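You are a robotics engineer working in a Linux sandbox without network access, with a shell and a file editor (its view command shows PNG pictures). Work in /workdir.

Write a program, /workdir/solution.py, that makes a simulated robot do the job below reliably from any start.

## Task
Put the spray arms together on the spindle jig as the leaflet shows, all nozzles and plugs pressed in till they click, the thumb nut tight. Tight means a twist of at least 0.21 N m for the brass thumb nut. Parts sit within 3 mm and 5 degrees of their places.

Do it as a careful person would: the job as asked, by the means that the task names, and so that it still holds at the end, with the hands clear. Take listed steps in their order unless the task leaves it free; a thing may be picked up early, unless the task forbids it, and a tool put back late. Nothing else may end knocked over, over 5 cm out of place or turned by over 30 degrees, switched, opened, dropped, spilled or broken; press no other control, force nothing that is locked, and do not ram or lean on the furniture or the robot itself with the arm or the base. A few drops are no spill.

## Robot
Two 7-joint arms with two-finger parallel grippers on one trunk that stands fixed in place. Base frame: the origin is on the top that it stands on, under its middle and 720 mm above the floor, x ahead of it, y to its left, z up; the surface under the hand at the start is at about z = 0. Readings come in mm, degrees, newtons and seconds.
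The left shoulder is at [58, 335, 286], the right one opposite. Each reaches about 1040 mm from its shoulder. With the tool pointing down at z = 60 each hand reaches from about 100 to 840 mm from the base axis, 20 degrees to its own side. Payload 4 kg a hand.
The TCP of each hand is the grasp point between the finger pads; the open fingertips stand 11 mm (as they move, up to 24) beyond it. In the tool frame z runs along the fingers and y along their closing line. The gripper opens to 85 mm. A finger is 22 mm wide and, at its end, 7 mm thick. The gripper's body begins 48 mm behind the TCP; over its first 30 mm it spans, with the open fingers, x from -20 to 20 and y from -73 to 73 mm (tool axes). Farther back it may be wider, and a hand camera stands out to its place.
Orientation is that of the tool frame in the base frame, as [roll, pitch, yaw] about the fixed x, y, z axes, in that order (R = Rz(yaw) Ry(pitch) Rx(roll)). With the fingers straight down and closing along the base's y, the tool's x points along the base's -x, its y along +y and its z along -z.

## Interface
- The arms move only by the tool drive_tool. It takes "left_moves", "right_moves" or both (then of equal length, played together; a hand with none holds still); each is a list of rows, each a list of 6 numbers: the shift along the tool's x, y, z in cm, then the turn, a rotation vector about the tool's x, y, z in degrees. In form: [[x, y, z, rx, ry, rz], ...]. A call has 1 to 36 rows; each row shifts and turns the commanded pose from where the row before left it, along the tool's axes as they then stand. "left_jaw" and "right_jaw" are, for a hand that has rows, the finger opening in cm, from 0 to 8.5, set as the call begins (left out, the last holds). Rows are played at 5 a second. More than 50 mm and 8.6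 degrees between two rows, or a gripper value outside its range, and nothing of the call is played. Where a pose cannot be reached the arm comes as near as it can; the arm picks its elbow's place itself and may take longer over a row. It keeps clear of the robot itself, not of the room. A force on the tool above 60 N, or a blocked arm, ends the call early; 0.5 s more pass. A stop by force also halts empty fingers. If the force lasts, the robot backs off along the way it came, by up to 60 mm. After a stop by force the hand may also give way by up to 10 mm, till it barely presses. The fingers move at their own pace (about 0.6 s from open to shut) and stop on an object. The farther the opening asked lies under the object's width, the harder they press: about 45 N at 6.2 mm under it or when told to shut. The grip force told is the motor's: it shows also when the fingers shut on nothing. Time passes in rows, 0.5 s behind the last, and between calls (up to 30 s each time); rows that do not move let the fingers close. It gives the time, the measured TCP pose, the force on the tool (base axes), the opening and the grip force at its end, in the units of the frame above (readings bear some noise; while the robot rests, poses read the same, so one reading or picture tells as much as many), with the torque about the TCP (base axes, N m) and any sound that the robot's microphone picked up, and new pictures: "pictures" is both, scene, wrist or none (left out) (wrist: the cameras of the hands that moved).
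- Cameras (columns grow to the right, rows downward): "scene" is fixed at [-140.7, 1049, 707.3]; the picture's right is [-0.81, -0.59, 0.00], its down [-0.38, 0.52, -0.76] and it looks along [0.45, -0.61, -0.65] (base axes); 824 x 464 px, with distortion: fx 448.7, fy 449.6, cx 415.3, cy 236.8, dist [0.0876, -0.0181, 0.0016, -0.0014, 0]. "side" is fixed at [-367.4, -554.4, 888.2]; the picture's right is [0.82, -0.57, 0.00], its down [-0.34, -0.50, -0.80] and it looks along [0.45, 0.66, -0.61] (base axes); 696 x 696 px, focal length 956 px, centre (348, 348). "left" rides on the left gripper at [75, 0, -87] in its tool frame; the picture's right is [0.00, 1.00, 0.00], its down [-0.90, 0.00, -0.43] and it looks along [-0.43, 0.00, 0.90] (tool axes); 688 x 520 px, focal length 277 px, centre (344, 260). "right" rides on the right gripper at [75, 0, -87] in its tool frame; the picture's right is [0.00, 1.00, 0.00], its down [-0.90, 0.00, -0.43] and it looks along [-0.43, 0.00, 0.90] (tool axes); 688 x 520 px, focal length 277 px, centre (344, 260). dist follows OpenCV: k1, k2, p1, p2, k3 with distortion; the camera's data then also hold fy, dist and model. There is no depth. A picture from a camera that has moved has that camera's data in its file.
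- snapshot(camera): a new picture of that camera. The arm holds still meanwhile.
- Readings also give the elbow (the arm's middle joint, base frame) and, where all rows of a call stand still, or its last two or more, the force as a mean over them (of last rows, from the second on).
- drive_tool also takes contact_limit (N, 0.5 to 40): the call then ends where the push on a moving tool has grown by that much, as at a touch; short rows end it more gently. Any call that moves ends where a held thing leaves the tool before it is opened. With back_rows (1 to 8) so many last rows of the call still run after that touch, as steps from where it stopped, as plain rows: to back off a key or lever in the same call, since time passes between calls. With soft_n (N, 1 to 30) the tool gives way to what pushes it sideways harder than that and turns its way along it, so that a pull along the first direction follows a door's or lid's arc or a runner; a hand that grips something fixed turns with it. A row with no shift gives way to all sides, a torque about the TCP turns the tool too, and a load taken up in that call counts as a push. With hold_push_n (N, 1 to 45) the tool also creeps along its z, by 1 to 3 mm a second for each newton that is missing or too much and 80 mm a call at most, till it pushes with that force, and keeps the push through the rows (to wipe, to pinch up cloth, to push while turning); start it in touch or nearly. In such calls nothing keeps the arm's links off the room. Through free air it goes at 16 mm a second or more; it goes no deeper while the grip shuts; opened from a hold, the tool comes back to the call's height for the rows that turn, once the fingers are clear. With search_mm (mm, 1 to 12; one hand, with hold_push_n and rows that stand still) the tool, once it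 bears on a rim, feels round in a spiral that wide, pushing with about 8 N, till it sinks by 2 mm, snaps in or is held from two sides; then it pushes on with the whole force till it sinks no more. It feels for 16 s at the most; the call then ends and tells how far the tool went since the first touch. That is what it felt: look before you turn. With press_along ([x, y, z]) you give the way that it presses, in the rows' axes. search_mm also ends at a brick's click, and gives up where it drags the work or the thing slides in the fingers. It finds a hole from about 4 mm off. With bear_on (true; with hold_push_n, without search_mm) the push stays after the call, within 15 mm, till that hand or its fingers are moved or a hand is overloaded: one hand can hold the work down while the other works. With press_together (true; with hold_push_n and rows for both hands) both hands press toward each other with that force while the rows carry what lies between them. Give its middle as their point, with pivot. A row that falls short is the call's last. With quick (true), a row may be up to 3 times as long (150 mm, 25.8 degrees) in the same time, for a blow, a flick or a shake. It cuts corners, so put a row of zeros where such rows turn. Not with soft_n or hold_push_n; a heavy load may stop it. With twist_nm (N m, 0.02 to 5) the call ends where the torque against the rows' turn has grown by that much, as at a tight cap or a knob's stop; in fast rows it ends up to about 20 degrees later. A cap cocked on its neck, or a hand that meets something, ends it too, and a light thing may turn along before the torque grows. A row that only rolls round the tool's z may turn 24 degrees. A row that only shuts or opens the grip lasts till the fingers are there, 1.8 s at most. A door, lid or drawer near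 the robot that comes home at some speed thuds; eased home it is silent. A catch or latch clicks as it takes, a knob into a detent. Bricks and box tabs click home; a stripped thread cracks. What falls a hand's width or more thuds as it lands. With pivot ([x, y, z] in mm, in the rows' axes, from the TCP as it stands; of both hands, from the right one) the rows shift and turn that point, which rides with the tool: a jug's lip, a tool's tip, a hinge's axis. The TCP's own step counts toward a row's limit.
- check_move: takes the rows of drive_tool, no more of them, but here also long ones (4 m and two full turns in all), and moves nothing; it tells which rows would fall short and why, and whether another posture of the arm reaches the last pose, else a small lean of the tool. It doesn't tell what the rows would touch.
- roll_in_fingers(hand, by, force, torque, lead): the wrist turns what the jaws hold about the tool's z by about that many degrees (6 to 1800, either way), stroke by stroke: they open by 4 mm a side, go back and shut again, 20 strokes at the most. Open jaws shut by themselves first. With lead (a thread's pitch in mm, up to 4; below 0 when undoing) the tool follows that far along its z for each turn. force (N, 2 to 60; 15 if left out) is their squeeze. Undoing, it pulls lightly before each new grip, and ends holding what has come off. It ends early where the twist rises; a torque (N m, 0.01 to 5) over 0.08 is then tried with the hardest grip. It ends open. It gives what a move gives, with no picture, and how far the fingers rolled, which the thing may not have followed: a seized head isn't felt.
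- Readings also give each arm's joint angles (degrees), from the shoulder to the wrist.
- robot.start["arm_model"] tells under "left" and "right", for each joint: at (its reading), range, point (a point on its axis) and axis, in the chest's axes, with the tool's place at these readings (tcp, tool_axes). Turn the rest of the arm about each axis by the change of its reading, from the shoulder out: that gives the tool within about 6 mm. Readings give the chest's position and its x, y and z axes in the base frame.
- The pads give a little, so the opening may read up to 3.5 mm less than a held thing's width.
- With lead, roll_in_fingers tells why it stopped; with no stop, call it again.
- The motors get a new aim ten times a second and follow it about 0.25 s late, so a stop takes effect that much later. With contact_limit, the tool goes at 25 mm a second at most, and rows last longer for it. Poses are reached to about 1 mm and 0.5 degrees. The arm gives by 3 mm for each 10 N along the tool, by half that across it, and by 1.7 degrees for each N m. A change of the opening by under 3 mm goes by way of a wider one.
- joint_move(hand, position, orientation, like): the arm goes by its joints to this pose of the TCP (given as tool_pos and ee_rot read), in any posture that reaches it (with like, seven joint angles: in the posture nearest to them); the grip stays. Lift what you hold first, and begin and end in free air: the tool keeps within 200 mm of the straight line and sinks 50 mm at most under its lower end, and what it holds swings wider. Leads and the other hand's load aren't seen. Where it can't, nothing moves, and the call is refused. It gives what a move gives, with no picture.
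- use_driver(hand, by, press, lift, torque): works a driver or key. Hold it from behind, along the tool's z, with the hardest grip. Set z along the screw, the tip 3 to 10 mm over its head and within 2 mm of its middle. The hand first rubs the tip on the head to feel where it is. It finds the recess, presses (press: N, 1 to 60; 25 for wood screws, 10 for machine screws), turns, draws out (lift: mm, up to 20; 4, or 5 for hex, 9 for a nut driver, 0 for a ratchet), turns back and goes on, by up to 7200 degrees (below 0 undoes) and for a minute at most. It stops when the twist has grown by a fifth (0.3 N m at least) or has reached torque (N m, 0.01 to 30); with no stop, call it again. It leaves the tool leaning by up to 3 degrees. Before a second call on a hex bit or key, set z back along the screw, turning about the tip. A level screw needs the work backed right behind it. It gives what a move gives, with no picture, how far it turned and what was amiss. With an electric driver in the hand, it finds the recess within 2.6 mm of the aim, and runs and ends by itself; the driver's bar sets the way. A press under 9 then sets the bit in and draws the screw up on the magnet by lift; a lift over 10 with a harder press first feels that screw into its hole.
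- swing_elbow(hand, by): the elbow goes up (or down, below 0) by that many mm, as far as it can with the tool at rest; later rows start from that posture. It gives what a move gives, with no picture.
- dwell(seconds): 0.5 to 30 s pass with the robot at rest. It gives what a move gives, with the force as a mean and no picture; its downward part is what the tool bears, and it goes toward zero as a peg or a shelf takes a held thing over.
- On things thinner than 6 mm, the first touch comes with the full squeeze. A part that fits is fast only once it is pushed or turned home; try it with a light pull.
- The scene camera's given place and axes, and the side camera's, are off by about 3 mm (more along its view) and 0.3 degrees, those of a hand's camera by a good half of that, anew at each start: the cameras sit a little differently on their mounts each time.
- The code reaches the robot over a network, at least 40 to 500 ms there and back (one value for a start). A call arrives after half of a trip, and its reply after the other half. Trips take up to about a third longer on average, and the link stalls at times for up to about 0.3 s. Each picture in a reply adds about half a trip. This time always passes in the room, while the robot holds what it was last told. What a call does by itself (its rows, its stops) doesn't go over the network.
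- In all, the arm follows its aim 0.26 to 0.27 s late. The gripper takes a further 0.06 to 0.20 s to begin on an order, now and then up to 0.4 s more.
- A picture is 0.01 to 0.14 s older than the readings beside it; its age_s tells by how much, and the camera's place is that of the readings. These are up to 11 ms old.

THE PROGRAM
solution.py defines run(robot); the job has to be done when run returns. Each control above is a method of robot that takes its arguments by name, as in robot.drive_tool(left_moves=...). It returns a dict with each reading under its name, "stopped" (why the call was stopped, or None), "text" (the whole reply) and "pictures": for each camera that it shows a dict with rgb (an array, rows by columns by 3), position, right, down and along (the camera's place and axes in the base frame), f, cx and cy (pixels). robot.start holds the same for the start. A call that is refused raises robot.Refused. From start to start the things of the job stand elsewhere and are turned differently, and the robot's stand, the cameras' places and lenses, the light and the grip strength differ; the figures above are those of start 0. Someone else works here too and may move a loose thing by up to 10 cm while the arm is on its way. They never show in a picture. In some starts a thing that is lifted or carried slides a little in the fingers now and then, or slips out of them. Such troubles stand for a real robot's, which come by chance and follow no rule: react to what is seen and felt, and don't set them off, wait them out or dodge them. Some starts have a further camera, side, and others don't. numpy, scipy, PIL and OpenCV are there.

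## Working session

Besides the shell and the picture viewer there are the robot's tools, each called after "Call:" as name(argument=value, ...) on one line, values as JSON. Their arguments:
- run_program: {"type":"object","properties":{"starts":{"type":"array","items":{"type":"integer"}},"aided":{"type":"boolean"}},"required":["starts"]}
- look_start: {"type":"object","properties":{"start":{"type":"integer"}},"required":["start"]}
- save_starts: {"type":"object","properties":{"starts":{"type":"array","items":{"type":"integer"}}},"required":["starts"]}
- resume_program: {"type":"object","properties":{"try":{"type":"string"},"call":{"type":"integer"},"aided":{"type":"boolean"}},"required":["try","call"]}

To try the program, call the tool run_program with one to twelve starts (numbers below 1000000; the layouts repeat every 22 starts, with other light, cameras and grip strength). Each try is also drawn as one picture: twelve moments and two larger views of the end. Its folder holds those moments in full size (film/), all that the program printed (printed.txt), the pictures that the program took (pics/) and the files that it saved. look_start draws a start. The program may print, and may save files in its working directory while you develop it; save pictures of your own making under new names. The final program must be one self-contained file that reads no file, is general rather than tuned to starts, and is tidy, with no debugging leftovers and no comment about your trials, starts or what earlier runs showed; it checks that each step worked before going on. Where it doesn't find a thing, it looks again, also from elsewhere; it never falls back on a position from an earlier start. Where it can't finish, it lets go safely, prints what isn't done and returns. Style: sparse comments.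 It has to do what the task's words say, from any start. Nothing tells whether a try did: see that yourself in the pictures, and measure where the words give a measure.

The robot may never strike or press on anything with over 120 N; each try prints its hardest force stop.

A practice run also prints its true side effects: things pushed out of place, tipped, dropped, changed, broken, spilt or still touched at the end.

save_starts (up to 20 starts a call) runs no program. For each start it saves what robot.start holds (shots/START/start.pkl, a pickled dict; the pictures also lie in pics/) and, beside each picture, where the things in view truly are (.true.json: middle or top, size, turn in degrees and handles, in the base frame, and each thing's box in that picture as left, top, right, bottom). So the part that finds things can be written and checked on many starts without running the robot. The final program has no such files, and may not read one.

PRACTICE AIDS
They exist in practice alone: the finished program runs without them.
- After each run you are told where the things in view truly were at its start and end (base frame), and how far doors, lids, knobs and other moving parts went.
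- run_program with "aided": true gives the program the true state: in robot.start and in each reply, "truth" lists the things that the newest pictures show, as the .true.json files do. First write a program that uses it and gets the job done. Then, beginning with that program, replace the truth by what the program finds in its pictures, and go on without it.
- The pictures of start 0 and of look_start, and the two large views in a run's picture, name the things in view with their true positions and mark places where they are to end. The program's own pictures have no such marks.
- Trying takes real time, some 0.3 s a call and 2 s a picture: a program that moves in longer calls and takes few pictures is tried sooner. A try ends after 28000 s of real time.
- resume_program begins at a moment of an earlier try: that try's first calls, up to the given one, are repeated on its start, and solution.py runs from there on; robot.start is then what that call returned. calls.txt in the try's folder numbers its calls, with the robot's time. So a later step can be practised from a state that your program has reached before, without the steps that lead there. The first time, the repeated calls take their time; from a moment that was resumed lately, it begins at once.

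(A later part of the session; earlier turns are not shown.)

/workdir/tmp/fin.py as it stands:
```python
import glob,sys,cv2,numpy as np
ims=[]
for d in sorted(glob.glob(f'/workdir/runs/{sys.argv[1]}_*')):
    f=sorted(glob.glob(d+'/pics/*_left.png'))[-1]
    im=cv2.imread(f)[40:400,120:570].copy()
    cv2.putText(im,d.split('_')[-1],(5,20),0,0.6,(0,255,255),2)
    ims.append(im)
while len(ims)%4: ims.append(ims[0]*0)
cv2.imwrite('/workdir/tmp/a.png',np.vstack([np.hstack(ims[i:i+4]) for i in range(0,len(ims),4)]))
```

Call:
run_program(starts=[160,161,162,163,164,165,166,167,168,169,170,171])

```text
start 160: the program ran to its end; ended at 843 s after 363 calls; force stops 0; side effects: none; picture: runs/048_start160/film.png
truly, at the start (base frame, mm): wash arm middle [350.0, 492.0, 9.0], turned -2.0 degrees; rinse arm middle [350.0, 52.0, 8.0], turned 2.0 degrees; bearing bush middle [225.0, 716.0, 6.0], turned -128.0 degrees; spacer sleeve middle [73.0, 564.0, 14.0], turned 110.0 degrees; thrust ring middle [385.0, -16.0, 5.0], turned 120.0 degrees; wash nozzle middle [292.0, 731.0, 12.0], turned 110.0 degrees; wash nozzle middle [122.0, 399.0, 12.0], turned -51.0 degrees; wash nozzle middle [474.0, 587.0, 12.0], turned 125.0 degrees; large end plug middle [181.0, 359.0, 12.0], turned 1.0 degrees; wash nozzle middle [420.0, 694.0, 12.0], turned 106.0 degrees; wash nozzle middle [496.0, 629.0, 12.0], turned 8.0 degrees; wash nozzle middle [567.0, 518.0, 12.0], turned 16.0 degrees; large end plug middle [284.0, 685.0, 12.0], turned 88.0 degrees; rinse nozzle middle [109.0, 136.0, 12.0], turned -74.0 degrees; small end plug middle [513.0, 19.0, 12.0], turned 22.0 degrees; small end plug middle [55.0, 156.0, 12.0], turned 27.0 degrees
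truly, at the end (base frame, mm): wash arm middle [345.0, 270.0, 41.0], turned -90.0 degrees; rinse arm middle [345.0, 270.0, 85.0], turned 0.0 degrees; bearing bush middle [345.0, 270.0, 26.0], turned -148.0 degrees; spacer sleeve middle [346.0, 270.0, 64.0], turned 58.0 degrees; thrust ring middle [345.0, 271.0, 97.0], turned -180.0 degrees; wash nozzle middle [346.0, 349.0, 53.0], turned 4.0 degrees; wash nozzle middle [345.0, 320.0, 53.0], turned -5.0 degrees; wash nozzle middle [346.0, 378.0, 53.0], turned 126.0 degrees; large end plug middle [346.0, 410.0, 53.0], turned 67.0 degrees; wash nozzle middle [345.0, 220.0, 53.0], turned 102.0 degrees; wash nozzle middle [345.0, 191.0, 53.0], turned 3.0 degrees; wash nozzle middle [344.0, 162.0, 53.0], turned 18.0 degrees; large end plug middle [344.0, 130.0, 53.0], turned -20.0 degrees; rinse nozzle middle [260.0, 269.0, 96.0], turned -80.0 degrees; small end plug middle [466.0, 271.0, 96.0], turned 66.0 degrees; small end plug middle [225.0, 269.0, 96.0], turned 38.0 degrees
The spray arms are assembled and the thumb nut is tight.

start 161: the program ran to its end; ended at 1074 s after 393 calls; force stops 0; side effects: none; picture: runs/048_start161/film.png
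truly, at the start (base frame, mm): wash arm middle [207.0, 506.0, 9.0], turned 177.0 degrees; rinse arm middle [331.0, 56.0, 8.0], turned 1.0 degrees; bearing bush middle [609.0, 632.0, 6.0], turned -177.0 degrees; spacer sleeve middle [470.0, 580.0, 14.0], turned -170.0 degrees; thrust ring middle [443.0, -19.0, 5.0], turned -77.0 degrees; wash nozzle middle [212.0, 717.0, 12.0], turned -142.0 degrees; wash nozzle middle [165.0, 587.0, 12.0], turned 55.0 degrees; wash nozzle middle [106.0, 383.0, 12.0], turned 3.0 degrees; large end plug middle [534.0, 572.0, 12.0], turned 69.0 degrees; wash nozzle middle [170.0, 270.0, 12.0], turned 49.0 degrees; wash nozzle middle [499.0, 642.0, 12.0], turned -66.0 degrees; wash nozzle middle [341.0, 705.0, 12.0], turned 153.0 degrees; large end plug middle [663.0, 510.0, 12.0], turned -74.0 degrees; rinse nozzle middle [137.0, 163.0, 12.0], turned -8.0 degrees; small end plug middle [53.0, -129.0, 12.0], turned 147.0 degrees; small end plug middle [135.0, 43.0, 12.0], turned -94.0 degrees
truly, at the end (base frame, mm): wash arm middle [345.0, 270.0, 41.0], turned 90.0 degrees; rinse arm middle [345.0, 270.0, 85.0], turned -180.0 degrees; bearing bush middle [345.0, 270.0, 26.0], turned 82.0 degrees; spacer sleeve middle [345.0, 269.0, 64.0], turned -178.0 degrees; thrust ring middle [345.0, 271.0, 97.0], turned -85.0 degrees; wash nozzle middle [345.0, 220.0, 53.0], turned -146.0 degrees; wash nozzle middle [345.0, 349.0, 53.0], turned -56.0 degrees; wash nozzle middle [345.0, 378.0, 53.0], turned -66.0 degrees; large end plug middle [344.0, 411.0, 53.0], turned 53.0 degrees; wash nozzle middle [345.0, 320.0, 53.0], turned 139.0 degrees; wash nozzle middle [346.0, 162.0, 53.0], turned -115.0 degrees; wash nozzle middle [346.0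, 191.0, 53.0], turned 85.0 degrees; large end plug middle [346.0, 130.0, 53.0], turned 96.0 degrees; rinse nozzle middle [293.0, 270.0, 95.0], turned 43.0 degrees; small end plug middle [224.0, 269.0, 96.0], turned -98.0 degrees; small end plug middle [464.0, 271.0, 96.0], turned -27.0 degrees
Setback: the thrust ring was not where it had been seen.
The spray arms are assembled and the thumb nut is tight.

start 162: the program ran to its end; ended at 913 s after 393 calls; force stops 0; side effects: none; picture: runs/048_start162/film.png
truly, at the start (base frame, mm): wash arm middle [295.0, 532.0, 9.0], turned 2.0 degrees; rinse arm middle [289.0, 96.0, 8.0], turned 6.0 degrees; bearing bush middle [408.0, 634.0, 6.0], turned 39.0 degrees; spacer sleeve middle [242.0, 749.0, 14.0], turned -45.0 degrees; thrust ring middle [54.0, 115.0, 5.0], turned -155.0 degrees; wash nozzle middle [127.0, 618.0, 12.0], turned -85.0 degrees; wash nozzle middle [452.0, 733.0, 12.0], turned 80.0 degrees; wash nozzle middle [506.0, 601.0, 12.0], turned 1.0 degrees; large end plug middle [36.0, 616.0, 12.0], turned -146.0 degrees; wash nozzle middle [329.0, 753.0, 12.0], turned 170.0 degrees; wash nozzle middle [129.0, 715.0, 12.0], turned -170.0 degrees; wash nozzle middle [372.0, 765.0, 12.0], turned 26.0 degrees; large end plug middle [193.0, 748.0, 12.0], turned -16.0 degrees; rinse nozzle middle [444.0, -9.0, 12.0], turned -102.0 degrees; small end plug middle [395.0, -29.0, 12.0], turned -27.0 degrees; small end plug middle [7.0, 225.0, 12.0], turned 167.0 degrees
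truly, at the end (base frame, mm): wash arm middle [295.0, 319.0, 41.0], turned -90.0 degrees; rinse arm middle [295.0, 320.0, 85.0], turned 0.0 degrees; bearing bush middle [295.0, 320.0, 26.0], turned 63.0 degrees; spacer sleeve middle [294.0, 320.0, 64.0], turned -84.0 degrees; thrust ring middle [295.0, 321.0, 97.0], turned -134.0 degrees; wash nozzle middle [295.0, 240.0, 53.0], turned -97.0 degrees; wash nozzle middle [295.0, 398.0, 53.0], turned -154.0 degrees; wash nozzle middle [295.0, 369.0, 53.0], turned -10.0 degrees; large end plug middle [296.0, 459.0, 53.0], turned -157.0 degrees; wash nozzle middle [295.0, 211.0, 53.0], turned 161.0 degrees; wash nozzle middle [296.0, 427.0, 53.0], turned 126.0 degrees; wash nozzle middle [295.0, 269.0, 53.0], turned -172.0 degrees; large end plug middle [294.0, 179.0, 53.0], turned -84.0 degrees; rinse nozzle middle [380.0, 321.0, 96.0], turned -95.0 degrees; small end plug middle [415.0, 321.0, 96.0], turned 35.0 degrees; small end plug middle [175.0, 320.0, 96.0], turned -167.0 degrees
Setback: the rinse nozzle was not where it had been seen.
Setback: the small end plug was not where it had been seen.
The spray arms are assembled and the thumb nut is tight.

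start 163: the program ran to its end; ended at 1135 s after 469 calls; force stops 0; side effects: none; picture: runs/048_start163/film.png
truly, at the start (base frame, mm): wash arm middle [251.0, 470.0, 9.0], turned 1.0 degrees; rinse arm middle [272.0, 52.0, 8.0], turned 2.0 degrees; bearing bush middle [570.0, 672.0, 6.0], turned -104.0 degrees; spacer sleeve middle [493.0, 559.0, 14.0], turned 22.0 degrees; thrust ring middle [530.0, -7.0, 5.0], turned 117.0 degrees; wash nozzle middle [373.0, 630.0, 12.0], turned -173.0 degrees; wash nozzle middle [26.0, 543.0, 12.0], turned -103.0 degrees; wash nozzle middle [396.0, 700.0, 12.0], turned -23.0 degrees; large end plug middle [265.0, 727.0, 12.0], turned 0.0 degrees; wash nozzle middle [121.0, 677.0, 12.0], turned 70.0 degrees; wash nozzle middle [370.0, 557.0, 12.0], turned 98.0 degrees; wash nozzle middle [29.0, 642.0, 12.0], turned -103.0 degrees; large end plug middle [435.0, 546.0, 12.0], turned -50.0 degrees; rinse nozzle middle [472.0, 25.0, 12.0], turned -136.0 degrees; small end plug middle [377.0, -29.0, 12.0], turned 0.0 degrees; small end plug middle [450.0, -48.0, 12.0], turned -36.0 degrees
truly, at the end (base frame, mm): wash arm middle [295.0, 270.0, 41.0], turned -90.0 degrees; rinse arm middle [295.0, 270.0, 85.0], turned 0.0 degrees; bearing bush middle [295.0, 271.0, 26.0], turned 137.0 degrees; spacer sleeve middle [295.0, 270.0, 64.0], turned 35.0 degrees; thrust ring middle [295.0, 270.0, 97.0], turned 152.0 degrees; wash nozzle middle [296.0, 349.0, 53.0], turned 42.0 degrees; wash nozzle middle [295.0, 320.0, 53.0], turned -147.0 degrees; wash nozzle middle [296.0, 378.0, 53.0], turned -35.0 degrees; large end plug middle [296.0, 410.0, 53.0], turned 160.0 degrees; wash nozzle middle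 [295.0, 191.0, 53.0], turned -37.0 degrees; wash nozzle middle [295.0, 162.0, 53.0], turned 32.0 degrees; wash nozzle middle [295.0, 220.0, 53.0], turned -163.0 degrees; large end plug middle [295.0, 130.0, 53.0], turned -103.0 degrees; rinse nozzle middle [243.0, 270.0, 96.0], turned -62.0 degrees; small end plug middle [415.0, 269.0, 96.0], turned 29.0 degrees; small end plug middle [175.0, 271.0, 95.0], turned 75.0 degrees
Setback: the large end plug slipped out of the fingers.
Setback: the thumb nut was not where it had been seen.
Setback: the thumb nut slipped out of the fingers.
The spray arms are assembled and the thumb nut is tight.

start 164: the program ran to its end; ended at 805 s after 364 calls; force stops 0; side effects: none; picture: runs/048_start164/film.png
truly, at the start (base frame, mm): wash arm middle [350.0, 592.0, 9.0], turned 1.0 degrees; rinse arm middle [350.0, 152.0, 8.0], turned 2.0 degrees; bearing bush middle [616.0, 728.0, 6.0], turned 103.0 degrees; spacer sleeve middle [77.0, 676.0, 14.0], turned 27.0 degrees; thrust ring middle [615.0, 68.0, 5.0], turned 9.0 degrees; wash nozzle middle [465.0, 681.0, 12.0], turned -1.0 degrees; wash nozzle middle [152.0, 487.0, 12.0], turned 150.0 degrees; wash nozzle middle [178.0, 821.0, 12.0], turned -152.0 degrees; large end plug middle [51.0, 600.0, 12.0], turned 123.0 degrees; wash nozzle middle [546.0, 649.0, 12.0], turned 133.0 degrees; wash nozzle middle [532.0, 824.0, 12.0], turned -143.0 degrees; wash nozzle middle [104.0, 566.0, 12.0], turned 16.0 degrees; large end plug middle [377.0, 784.0, 12.0], turned -120.0 degrees; rinse nozzle middle [263.0, 107.0, 12.0], turned -177.0 degrees; small end plug middle [126.0, 76.0, 12.0], turned 159.0 degrees; small end plug middle [171.0,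 138.0, 12.0], turned -74.0 degrees
truly, at the end (base frame, mm): wash arm middle [345.0, 370.0, 41.0], turned 90.0 degrees; rinse arm middle [345.0, 370.0, 85.0], turned 0.0 degrees; bearing bush middle [345.0, 370.0, 26.0], turned 7.0 degrees; spacer sleeve middle [345.0, 370.0, 64.0], turned -50.0 degrees; thrust ring middle [345.0, 370.0, 97.0], turned -15.0 degrees; wash nozzle middle [345.0, 420.0, 53.0], turned 17.0 degrees; wash nozzle middle [345.0, 320.0, 53.0], turned 69.0 degrees; wash nozzle middle [345.0, 262.0, 54.0], turned 86.0 degrees; large end plug middle [344.0, 230.0, 53.0], turned 104.0 degrees; wash nozzle middle [346.0, 449.0, 53.0], turned 146.0 degrees; wash nozzle middle [346.0, 478.0, 53.0], turned -82.0 degrees; wash nozzle middle [345.0, 291.0, 53.0], turned 25.0 degrees; large end plug middle [346.0, 510.0, 53.0], turned -178.0 degrees; rinse nozzle middle [397.0, 370.0, 95.0], turned -90.0 degrees; small end plug middle [225.0, 370.0, 96.0], turned 162.0 degrees; small end plug middle [465.0, 371.0, 96.0], turned -70.0 degrees
Setback: the large end plug was not where it had been seen.
The spray arms are assembled and the thumb nut is tight.

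start 165: the program ran to its end; ended at 854 s after 372 calls; force stops 0; side effects: none; picture: runs/048_start165/film.png
truly, at the start (base frame, mm): wash arm middle [311.0, 589.0, 9.0], turned 2.0 degrees; rinse arm middle [350.0, 141.0, 8.0], turned 0.0 degrees; bearing bush middle [331.0, 807.0, 6.0], turned 35.0 degrees; spacer sleeve middle [536.0, 787.0, 14.0], turned -133.0 degrees; thrust ring middle [172.0, 136.0, 5.0], turned -85.0 degrees; wash nozzle middle [141.0, 805.0, 12.0], turned 25.0 degrees; wash nozzle middle [576.0, 694.0, 12.0], turned -158.0 degrees; wash nozzle middle [174.0, 526.0, 12.0], turned -61.0 degrees; large end plug middle [52.0, 609.0, 12.0], turned 20.0 degrees; wash nozzle middle [506.0, 676.0, 12.0], turned -144.0 degrees; wash nozzle middle [83.0, 772.0, 12.0], turned -112.0 degrees; wash nozzle middle [477.0, 839.0, 12.0], turned 144.0 degrees; large end plug middle [425.0, 720.0, 12.0], turned 149.0 degrees; rinse nozzle middle [545.0, 126.0, 12.0], turned 68.0 degrees; small end plug middle [493.0, 18.0, 12.0], turned -148.0 degrees; small end plug middle [166.0, 256.0, 12.0], turned 96.0 degrees
truly, at the end (base frame, mm): wash arm middle [345.0, 370.0, 41.0], turned 90.0 degrees; rinse arm middle [346.0, 370.0, 85.0], turned -180.0 degrees; bearing bush middle [345.0, 369.0, 26.0], turned 2.0 degrees; spacer sleeve middle [345.0, 369.0, 64.0], turned 118.0 degrees; thrust ring middle [344.0, 370.0, 97.0], turned -61.0 degrees; wash nozzle middle [346.0, 262.0, 53.0], turned -43.0 degrees; wash nozzle middle [345.0, 449.0, 53.0], turned 131.0 degrees; wash nozzle middle [345.0, 320.0, 53.0], turned -64.0 degrees; large end plug middle [346.0, 230.0, 53.0], turned 44.0 degrees; wash nozzle middle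 [345.0, 420.0, 53.0], turned 150.0 degrees; wash nozzle middle [345.0, 291.0, 53.0], turned -170.0 degrees; wash nozzle middle [344.0, 478.0, 53.0], turned 109.0 degrees; large end plug middle [344.0, 510.0, 53.0], turned 170.0 degrees; rinse nozzle middle [431.0, 370.0, 96.0], turned 115.0 degrees; small end plug middle [466.0, 371.0, 95.0], turned -70.0 degrees; small end plug middle [226.0, 370.0, 96.0], turned 131.0 degrees
Setback: the small end plug was not where it had been seen.
The spray arms are assembled and the thumb nut is tight.

start 166: the program ran to its end; ended at 1011 s after 375 calls; force stops 0; side effects: none; picture: runs/048_start166/film.png
truly, at the start (base frame, mm): wash arm middle [339.0, 608.0, 9.0], turned -4.0 degrees; rinse arm middle [319.0, 169.0, 8.0], turned 3.0 degrees; bearing bush middle [593.0, 630.0, 6.0], turned -12.0 degrees; spacer sleeve middle [540.0, 640.0, 14.0], turned -55.0 degrees; thrust ring middle [582.0, 30.0, 5.0], turned -39.0 degrees; wash nozzle middle [231.0, 808.0, 12.0], turned 106.0 degrees; wash nozzle middle [345.0, 807.0, 12.0], turned -73.0 degrees; wash nozzle middle [67.0, 677.0, 12.0], turned 132.0 degrees; large end plug middle [414.0, 823.0, 12.0], turned -16.0 degrees; wash nozzle middle [126.0, 679.0, 12.0], turned -135.0 degrees; wash nozzle middle [622.0, 728.0, 12.0], turned 114.0 degrees; wash nozzle middle [123.0, 453.0, 12.0], turned 115.0 degrees; large end plug middle [426.0, 764.0, 12.0], turned -22.0 degrees; rinse nozzle middle [420.0, 113.0, 12.0], turned 88.0 degrees; small end plug middle [491.0, 75.0, 12.0], turned -26.0 degrees; small end plug middle [168.0, 66.0, 12.0], turned 135.0 degrees
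truly, at the end (base frame, mm): wash arm middle [345.0, 370.0, 41.0], turned 90.0 degrees; rinse arm middle [346.0, 370.0, 85.0], turned 0.0 degrees; bearing bush middle [345.0, 370.0, 26.0], turned -93.0 degrees; spacer sleeve middle [344.0, 370.0, 64.0], turned -45.0 degrees; thrust ring middle [345.0, 370.0, 97.0], turned -54.0 degrees; wash nozzle middle [345.0, 420.0, 53.0], turned 36.0 degrees; wash nozzle middle [345.0, 449.0, 53.0], turned -81.0 degrees; wash nozzle middle [346.0, 291.0, 53.0], turned 69.0 degrees; large end plug middle [344.0, 510.0, 53.0], turned -44.0 degrees; wash nozzle middle [346.0, 262.0, 53.0], turned 169.0 degrees; wash nozzle middle [344.0, 478.0, 53.0], turned 138.0 degrees; wash nozzle middle [345.0, 320.0, 53.0], turned 35.0 degrees; large end plug middle [346.0, 229.0, 53.0], turned -65.0 degrees; rinse nozzle middle [431.0, 370.0, 95.0], turned 154.0 degrees; small end plug middle [226.0, 369.0, 95.0], turned -55.0 degrees; small end plug middle [466.0, 371.0, 95.0], turned 161.0 degrees
The spray arms are assembled and the thumb nut is tight.

start 167: the program ran to its end; ended at 922 s after 418 calls; force stops 0; side effects: none; picture: runs/048_start167/film.png
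truly, at the start (base frame, mm): wash arm middle [341.0, 500.0, 9.0], turned -7.0 degrees; rinse arm middle [351.0, 66.0, 8.0], turned -1.0 degrees; bearing bush middle [552.0, 670.0, 6.0], turned -21.0 degrees; spacer sleeve middle [383.0, 724.0, 14.0], turned -151.0 degrees; thrust ring middle [412.0, -61.0, 5.0], turned -66.0 degrees; wash nozzle middle [255.0, 694.0, 12.0], turned -49.0 degrees; wash nozzle middle [137.0, 247.0, 12.0], turned 68.0 degrees; wash nozzle middle [137.0, 345.0, 12.0], turned -101.0 degrees; large end plug middle [141.0, 722.0, 12.0], turned -64.0 degrees; wash nozzle middle [150.0, 670.0, 12.0], turned -1.0 degrees; wash nozzle middle [249.0, 744.0, 12.0], turned -85.0 degrees; wash nozzle middle [536.0, 524.0, 12.0], turned 177.0 degrees; large end plug middle [439.0, 659.0, 12.0], turned 115.0 degrees; rinse nozzle middle [165.0, 149.0, 12.0], turned 107.0 degrees; small end plug middle [126.0, 68.0, 12.0], turned -87.0 degrees; small end plug middle [175.0, 210.0, 12.0], turned 94.0 degrees
truly, at the end (base frame, mm): wash arm middle [345.0, 270.0, 41.0], turned -90.0 degrees; rinse arm middle [345.0, 270.0, 85.0], turned 0.0 degrees; bearing bush middle [345.0, 270.0, 26.0], turned -133.0 degrees; spacer sleeve middle [345.0, 271.0, 64.0], turned -155.0 degrees; thrust ring middle [344.0, 270.0, 97.0], turned -52.0 degrees; wash nozzle middle [345.0, 378.0, 53.0], turned -124.0 degrees; wash nozzle middle [345.0, 349.0, 53.0], turned 29.0 degrees; wash nozzle middle [345.0, 320.0, 53.0], turned -52.0 degrees; large end plug middle [344.0, 410.0, 53.0], turned -69.0 degrees; wash nozzle middle [346.0, 191.0, 53.0], turned -4.0 degrees; wash nozzle middle [345.0, 220.0, 53.0], turned -154.0 degrees; wash nozzle middle [346.0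, 162.0, 53.0], turned 161.0 degrees; large end plug middle [346.0, 130.0, 53.0], turned 104.0 degrees; rinse nozzle middle [260.0, 271.0, 96.0], turned 116.0 degrees; small end plug middle [465.0, 269.0, 95.0], turned 17.0 degrees; small end plug middle [225.0, 271.0, 96.0], turned 91.0 degrees
Setback: the small end plug was not where it had been seen.
Setback: the small end plug slipped out of the fingers.
The spray arms are assembled and the thumb nut is tight.

start 168: the program ran to its end; ended at 918 s after 348 calls; force stops 0; side effects: none; picture: runs/048_start168/film.png
truly, at the start (base frame, mm): wash arm middle [329.0, 596.0, 9.0], turned -1.0 degrees; rinse arm middle [327.0, 141.0, 8.0], turned -7.0 degrees; bearing bush middle [157.0, 791.0, 6.0], turned -93.0 degrees; spacer sleeve middle [473.0, 816.0, 14.0], turned -179.0 degrees; thrust ring middle [395.0, -28.0, 5.0], turned -90.0 degrees; wash nozzle middle [158.0, 372.0, 12.0], turned 86.0 degrees; wash nozzle middle [579.0, 708.0, 12.0], turned -124.0 degrees; wash nozzle middle [631.0, 699.0, 12.0], turned -68.0 degrees; large end plug middle [468.0, 697.0, 12.0], turned 0.0 degrees; wash nozzle middle [142.0, 471.0, 12.0], turned 87.0 degrees; wash nozzle middle [180.0, 543.0, 12.0], turned 17.0 degrees; wash nozzle middle [177.0, 690.0, 12.0], turned 86.0 degrees; large end plug middle [75.0, 707.0, 12.0], turned 63.0 degrees; rinse nozzle middle [182.0, 304.0, 12.0], turned -120.0 degrees; small end plug middle [177.0, 210.0, 12.0], turned -53.0 degrees; small end plug middle [577.0, 50.0, 12.0], turned 28.0 degrees
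truly, at the end (base frame, mm): wash arm middle [345.0, 370.0, 41.0], turned 90.0 degrees; rinse arm middle [345.0, 370.0, 85.0], turned 0.0 degrees; bearing bush middle [345.0, 369.0, 26.0], turned -118.0 degrees; spacer sleeve middle [344.0, 370.0, 64.0], turned 167.0 degrees; thrust ring middle [344.0, 370.0, 97.0], turned -15.0 degrees; wash nozzle middle [345.0, 320.0, 53.0], turned 10.0 degrees; wash nozzle middle [345.0, 449.0, 53.0], turned -74.0 degrees; wash nozzle middle [346.0, 478.0, 53.0], turned -70.0 degrees; large end plug middle [346.0, 510.0, 53.0], turned -3.0 degrees; wash nozzle middle [345.0, 291.0, 53.0], turned 93.0 degrees; wash nozzle middle [345.0, 262.0, 53.0], turned 65.0 degrees; wash nozzle middle [345.0, 420.0, 53.0], turned -21.0 degrees; large end plug middle [344.0, 230.0, 53.0], turned -58.0 degrees; rinse nozzle middle [260.0, 371.0, 96.0], turned -107.0 degrees; small end plug middle [225.0, 371.0, 96.0], turned -41.0 degrees; small end plug middle [465.0, 370.0, 95.0], turned 83.0 degrees
The spray arms are assembled and the thumb nut is tight.

start 169: the program ran to its end; ended at 860 s after 368 calls; force stops 0; side effects: none; picture: runs/048_start169/film.png
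truly, at the start (base frame, mm): wash arm middle [328.0, 476.0, 9.0], turned -1.0 degrees; rinse arm middle [332.0, 37.0, 8.0], turned -1.0 degrees; bearing bush middle [494.0, 581.0, 6.0], turned -53.0 degrees; spacer sleeve middle [361.0, 702.0, 14.0], turned 129.0 degrees; thrust ring middle [391.0, -41.0, 5.0], turned 179.0 degrees; wash nozzle middle [175.0, 609.0, 12.0], turned 99.0 degrees; wash nozzle middle [297.0, 713.0, 12.0], turned 125.0 degrees; wash nozzle middle [406.0, 717.0, 12.0], turned -126.0 degrees; large end plug middle [438.0, 559.0, 12.0], turned -169.0 degrees; wash nozzle middle [118.0, 461.0, 12.0], turned 20.0 degrees; wash nozzle middle [132.0, 631.0, 12.0], turned -121.0 degrees; wash nozzle middle [409.0, 675.0, 12.0], turned -178.0 degrees; large end plug middle [65.0, 570.0, 12.0], turned 79.0 degrees; rinse nozzle middle [148.0, 113.0, 12.0], turned 51.0 degrees; small end plug middle [543.0, -56.0, 12.0], turned -27.0 degrees; small end plug middle [90.0, 56.0, 12.0], turned -119.0 degrees
truly, at the end (base frame, mm): wash arm middle [345.0, 270.0, 41.0], turned -90.0 degrees; rinse arm middle [345.0, 270.0, 85.0], turned 180.0 degrees; bearing bush middle [345.0, 270.0, 26.0], turned -169.0 degrees; spacer sleeve middle [345.0, 270.0, 64.0], turned 48.0 degrees; thrust ring middle [345.0, 270.0, 97.0], turned -114.0 degrees; wash nozzle middle [346.0, 349.0, 53.0], turned 93.0 degrees; wash nozzle middle [345.0, 220.0, 53.0], turned 65.0 degrees; wash nozzle middle [345.0, 162.0, 53.0], turned -148.0 degrees; large end plug middle [345.0, 130.0, 53.0], turned 62.0 degrees; wash nozzle middle [345.0, 320.0, 53.0], turned 39.0 degrees; wash nozzle middle [346.0, 378.0, 53.0], turned 168.0 degrees; wash nozzle middle [345.0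, 191.0, 53.0], turned 172.0 degrees; large end plug middle [346.0, 410.0, 53.0], turned 79.0 degrees; rinse nozzle middle [293.0, 270.0, 96.0], turned 68.0 degrees; small end plug middle [225.0, 271.0, 95.0], turned 71.0 degrees; small end plug middle [465.0, 270.0, 96.0], turned 3.0 degrees
The spray arms are assembled and the thumb nut is tight.

start 170: the program ran to its end; ended at 910 s after 370 calls; force stops 0; side effects: none; picture: runs/048_start170/film.png
truly, at the start (base frame, mm): wash arm middle [350.0, 592.0, 9.0], turned -2.0 degrees; rinse arm middle [353.0, 155.0, 8.0], turned 5.0 degrees; bearing bush middle [448.0, 732.0, 6.0], turned 135.0 degrees; spacer sleeve middle [438.0, 661.0, 14.0], turned 103.0 degrees; thrust ring middle [477.0, 81.0, 5.0], turned 87.0 degrees; wash nozzle middle [482.0, 680.0, 12.0], turned 12.0 degrees; wash nozzle middle [499.0, 812.0, 12.0], turned -110.0 degrees; wash nozzle middle [402.0, 826.0, 12.0], turned -92.0 degrees; large end plug middle [117.0, 748.0, 12.0], turned -133.0 degrees; wash nozzle middle [567.0, 697.0, 12.0], turned 48.0 degrees; wash nozzle middle [351.0, 835.0, 12.0], turned 98.0 degrees; wash nozzle middle [87.0, 510.0, 12.0], turned -11.0 degrees; large end plug middle [153.0, 624.0, 12.0], turned -140.0 degrees; rinse nozzle middle [171.0, 303.0, 12.0], turned -120.0 degrees; small end plug middle [160.0, 13.0, 12.0], turned -4.0 degrees; small end plug middle [139.0, 355.0, 12.0], turned 179.0 degrees
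truly, at the end (base frame, mm): wash arm middle [345.0, 371.0, 41.0], turned 90.0 degrees; rinse arm middle [345.0, 370.0, 85.0], turned 0.0 degrees; bearing bush middle [346.0, 370.0, 26.0], turned 150.0 degrees; spacer sleeve middle [344.0, 370.0, 64.0], turned 103.0 degrees; thrust ring middle [344.0, 370.0, 97.0], turned 91.0 degrees; wash nozzle middle [345.0, 292.0, 53.0], turned 8.0 degrees; wash nozzle middle [344.0, 479.0, 53.0], turned -144.0 degrees; wash nozzle middle [345.0, 421.0, 53.0], turned -144.0 degrees; large end plug middle [344.0, 511.0, 53.0], turned 171.0 degrees; wash nozzle middle [345.0, 450.0, 53.0], turned 59.0 degrees; wash nozzle middle [346.0, 263.0, 53.0], turned 97.0 degrees; wash nozzle middle [345.0, 321.0, 53.0], turned -102.0 degrees; large end plug middle [346.0, 231.0, 53.0], turned -148.0 degrees; rinse nozzle middle [260.0, 369.0, 96.0], turned -118.0 degrees; small end plug middle [465.0, 370.0, 95.0], turned 83.0 degrees; small end plug middle [225.0, 369.0, 95.0], turned -116.0 degrees
Setback: the spacer sleeve was not where it had been seen.
The spray arms are assembled and the thumb nut is tight.

start 171: the program ran to its end; ended at 905 s after 375 calls; force stops 0; side effects: none; picture: runs/048_start171/film.png
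truly, at the start (base frame, mm): wash arm middle [350.0, 592.0, 9.0], turned -2.0 degrees; rinse arm middle [348.0, 140.0, 8.0], turned -4.0 degrees; bearing bush middle [455.0, 725.0, 6.0], turned -134.0 degrees; spacer sleeve middle [150.0, 562.0, 14.0], turned -79.0 degrees; thrust ring middle [450.0, 21.0, 5.0], turned 112.0 degrees; wash nozzle middle [350.0, 825.0, 12.0], turned 89.0 degrees; wash nozzle middle [87.0, 576.0, 12.0], turned -106.0 degrees; wash nozzle middle [475.0, 788.0, 12.0], turned -167.0 degrees; large end plug middle [83.0, 755.0, 12.0], turned -45.0 degrees; wash nozzle middle [583.0, 672.0, 12.0], turned 84.0 degrees; wash nozzle middle [301.0, 786.0, 12.0], turned 37.0 degrees; wash nozzle middle [234.0, 802.0, 12.0], turned -41.0 degrees; large end plug middle [176.0, 456.0, 12.0], turned 91.0 degrees; rinse nozzle middle [134.0, 154.0, 12.0], turned 166.0 degrees; small end plug middle [173.0, 314.0, 12.0], turned 143.0 degrees; small end plug middle [92.0, 35.0, 12.0], turned 69.0 degrees
truly, at the end (base frame, mm): wash arm middle [345.0, 371.0, 41.0], turned 90.0 degrees; rinse arm middle [346.0, 370.0, 85.0], turned 0.0 degrees; spacer sleeve middle [344.0, 370.0, 64.0], turned -124.0 degrees; thrust ring middle [345.0, 370.0, 97.0], turned 140.0 degrees; wash nozzle middle [345.0, 420.0, 53.0], turned 98.0 degrees; wash nozzle middle [345.0, 320.0, 53.0], turned -120.0 degrees; wash nozzle middle [345.0, 450.0, 53.0], turned 167.0 degrees; large end plug middle [344.0, 511.0, 54.0], turned -92.0 degrees; wash nozzle middle [345.0, 478.0, 53.0], turned 33.0 degrees; wash nozzle middle [346.0, 263.0, 53.0], turned -8.0 degrees; wash nozzle middle [346.0, 292.0, 53.0], turned 174.0 degrees; large end plug middle [346.0, 231.0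, 53.0], turned 107.0 degrees; rinse nozzle middle [294.0, 370.0, 96.0], turned -179.0 degrees; small end plug middle [226.0, 370.0, 96.0], turned -164.0 degrees; small end plug middle [465.0, 371.0, 96.0], turned -166.0 degrees; rinse nozzle middle [261.0, 370.0, 96.0], turned -8.0 degrees
Setback: the small end plug was not where it had been seen.
The spray arms are assembled and the thumb nut is tight.
```

```bash
cd /workdir; cmp solution.py tmp/final_v048.py && echo same; python tmp/endcheck.py 048 | sed 's/([0-9],[0-9.]*)//g'; for d in runs/048_*; do echo -n "$(grep -c roll_in $d/calls.txt) "; done; python tmp/fin.py 048; python -c "
import cv2; im=cv2.imread('/workdir/tmp/a.png'); cv2.imwrite('/workdir/tmp/a.png',cv2.resize(im,None,fx=.7,fy=.7,interpolation=cv2.INTER_AREA))"
```

```text
same
looks 2 start160 yellow dz +0.0 -0.9 -0.3 -0.3 nut dz -0.4 (0.71)
looks 2 start161 yellow dz -1.4 -1.5 -0.7 -0.9 nut dz -0.7 (0.72)
looks 2 start162 yellow dz -0.8 -0.6 -0.8 -0.8 nut dz -1.5 (0.59)
looks 1 start163 yellow dz -0.5 -1.3 -0.5 -0.6 nut dz -0.8 (0.74)
looks 1 start164 yellow dz -0.7 -0.6 -1.1 -0.9 nut dz -0.8 (0.77)
looks 1 start165 yellow dz -0.6 -0.8 -0.5 -0.5 nut dz -0.6 (0.76)
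looks 1 start166 yellow dz -1.5 -1.7 -0.6 -0.6 nut dz -0.5 (0.74)
looks 1 start167 yellow dz -1.0 -1.1 -1.6 -1.5 nut dz -1.3 (0.80)
looks 1 start168 yellow dz -0.1 -0.1 -1.4 -1.7 nut dz -0.6 (0.75)
looks 1 start169 yellow dz -1.1 -1.1 -1.6 -1.1 nut dz -0.8 (0.76)
looks 2 start170 yellow dz -0.1 -0.1 -0.7 -1.0 nut dz -0.2 (0.74)
looks 2 start171 yellow dz -1.0 -1.3 -1.6 -1.4 nut dz -0.6 (0.73)
3 3 3 3 3 3 3 3 3 3 3 3 
```

View /workdir/tmp/a.png

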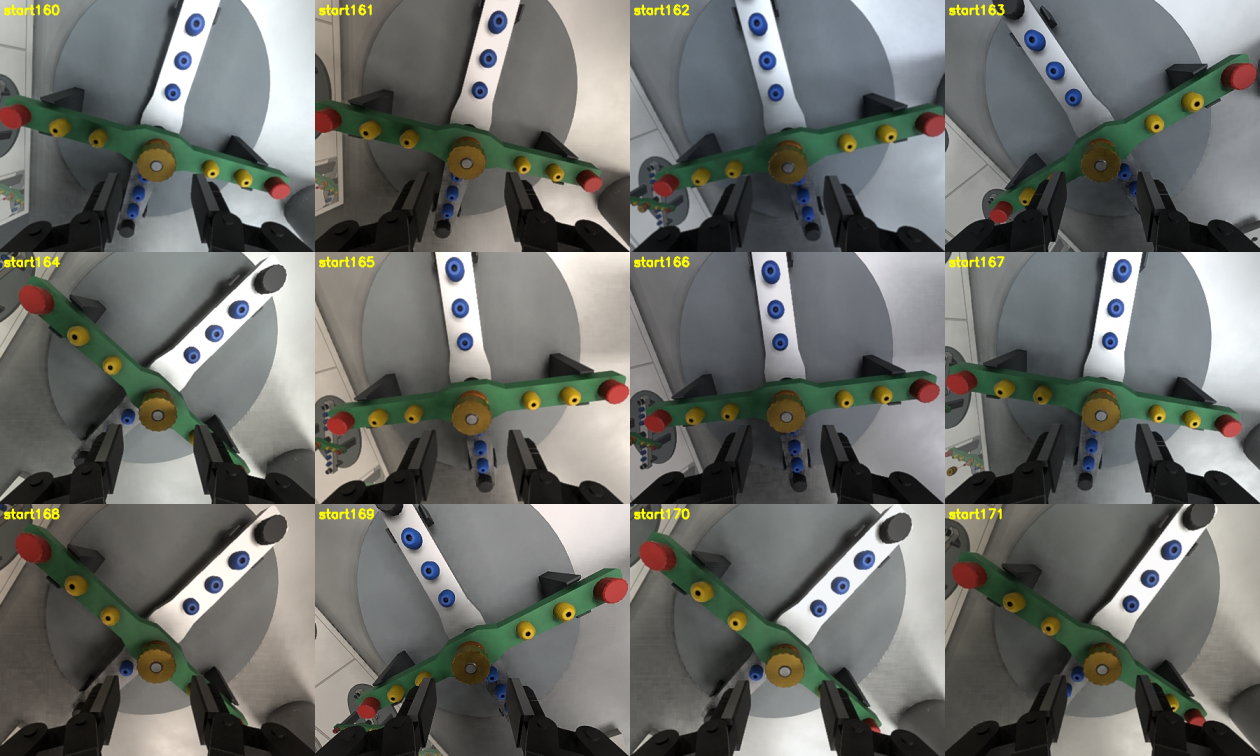

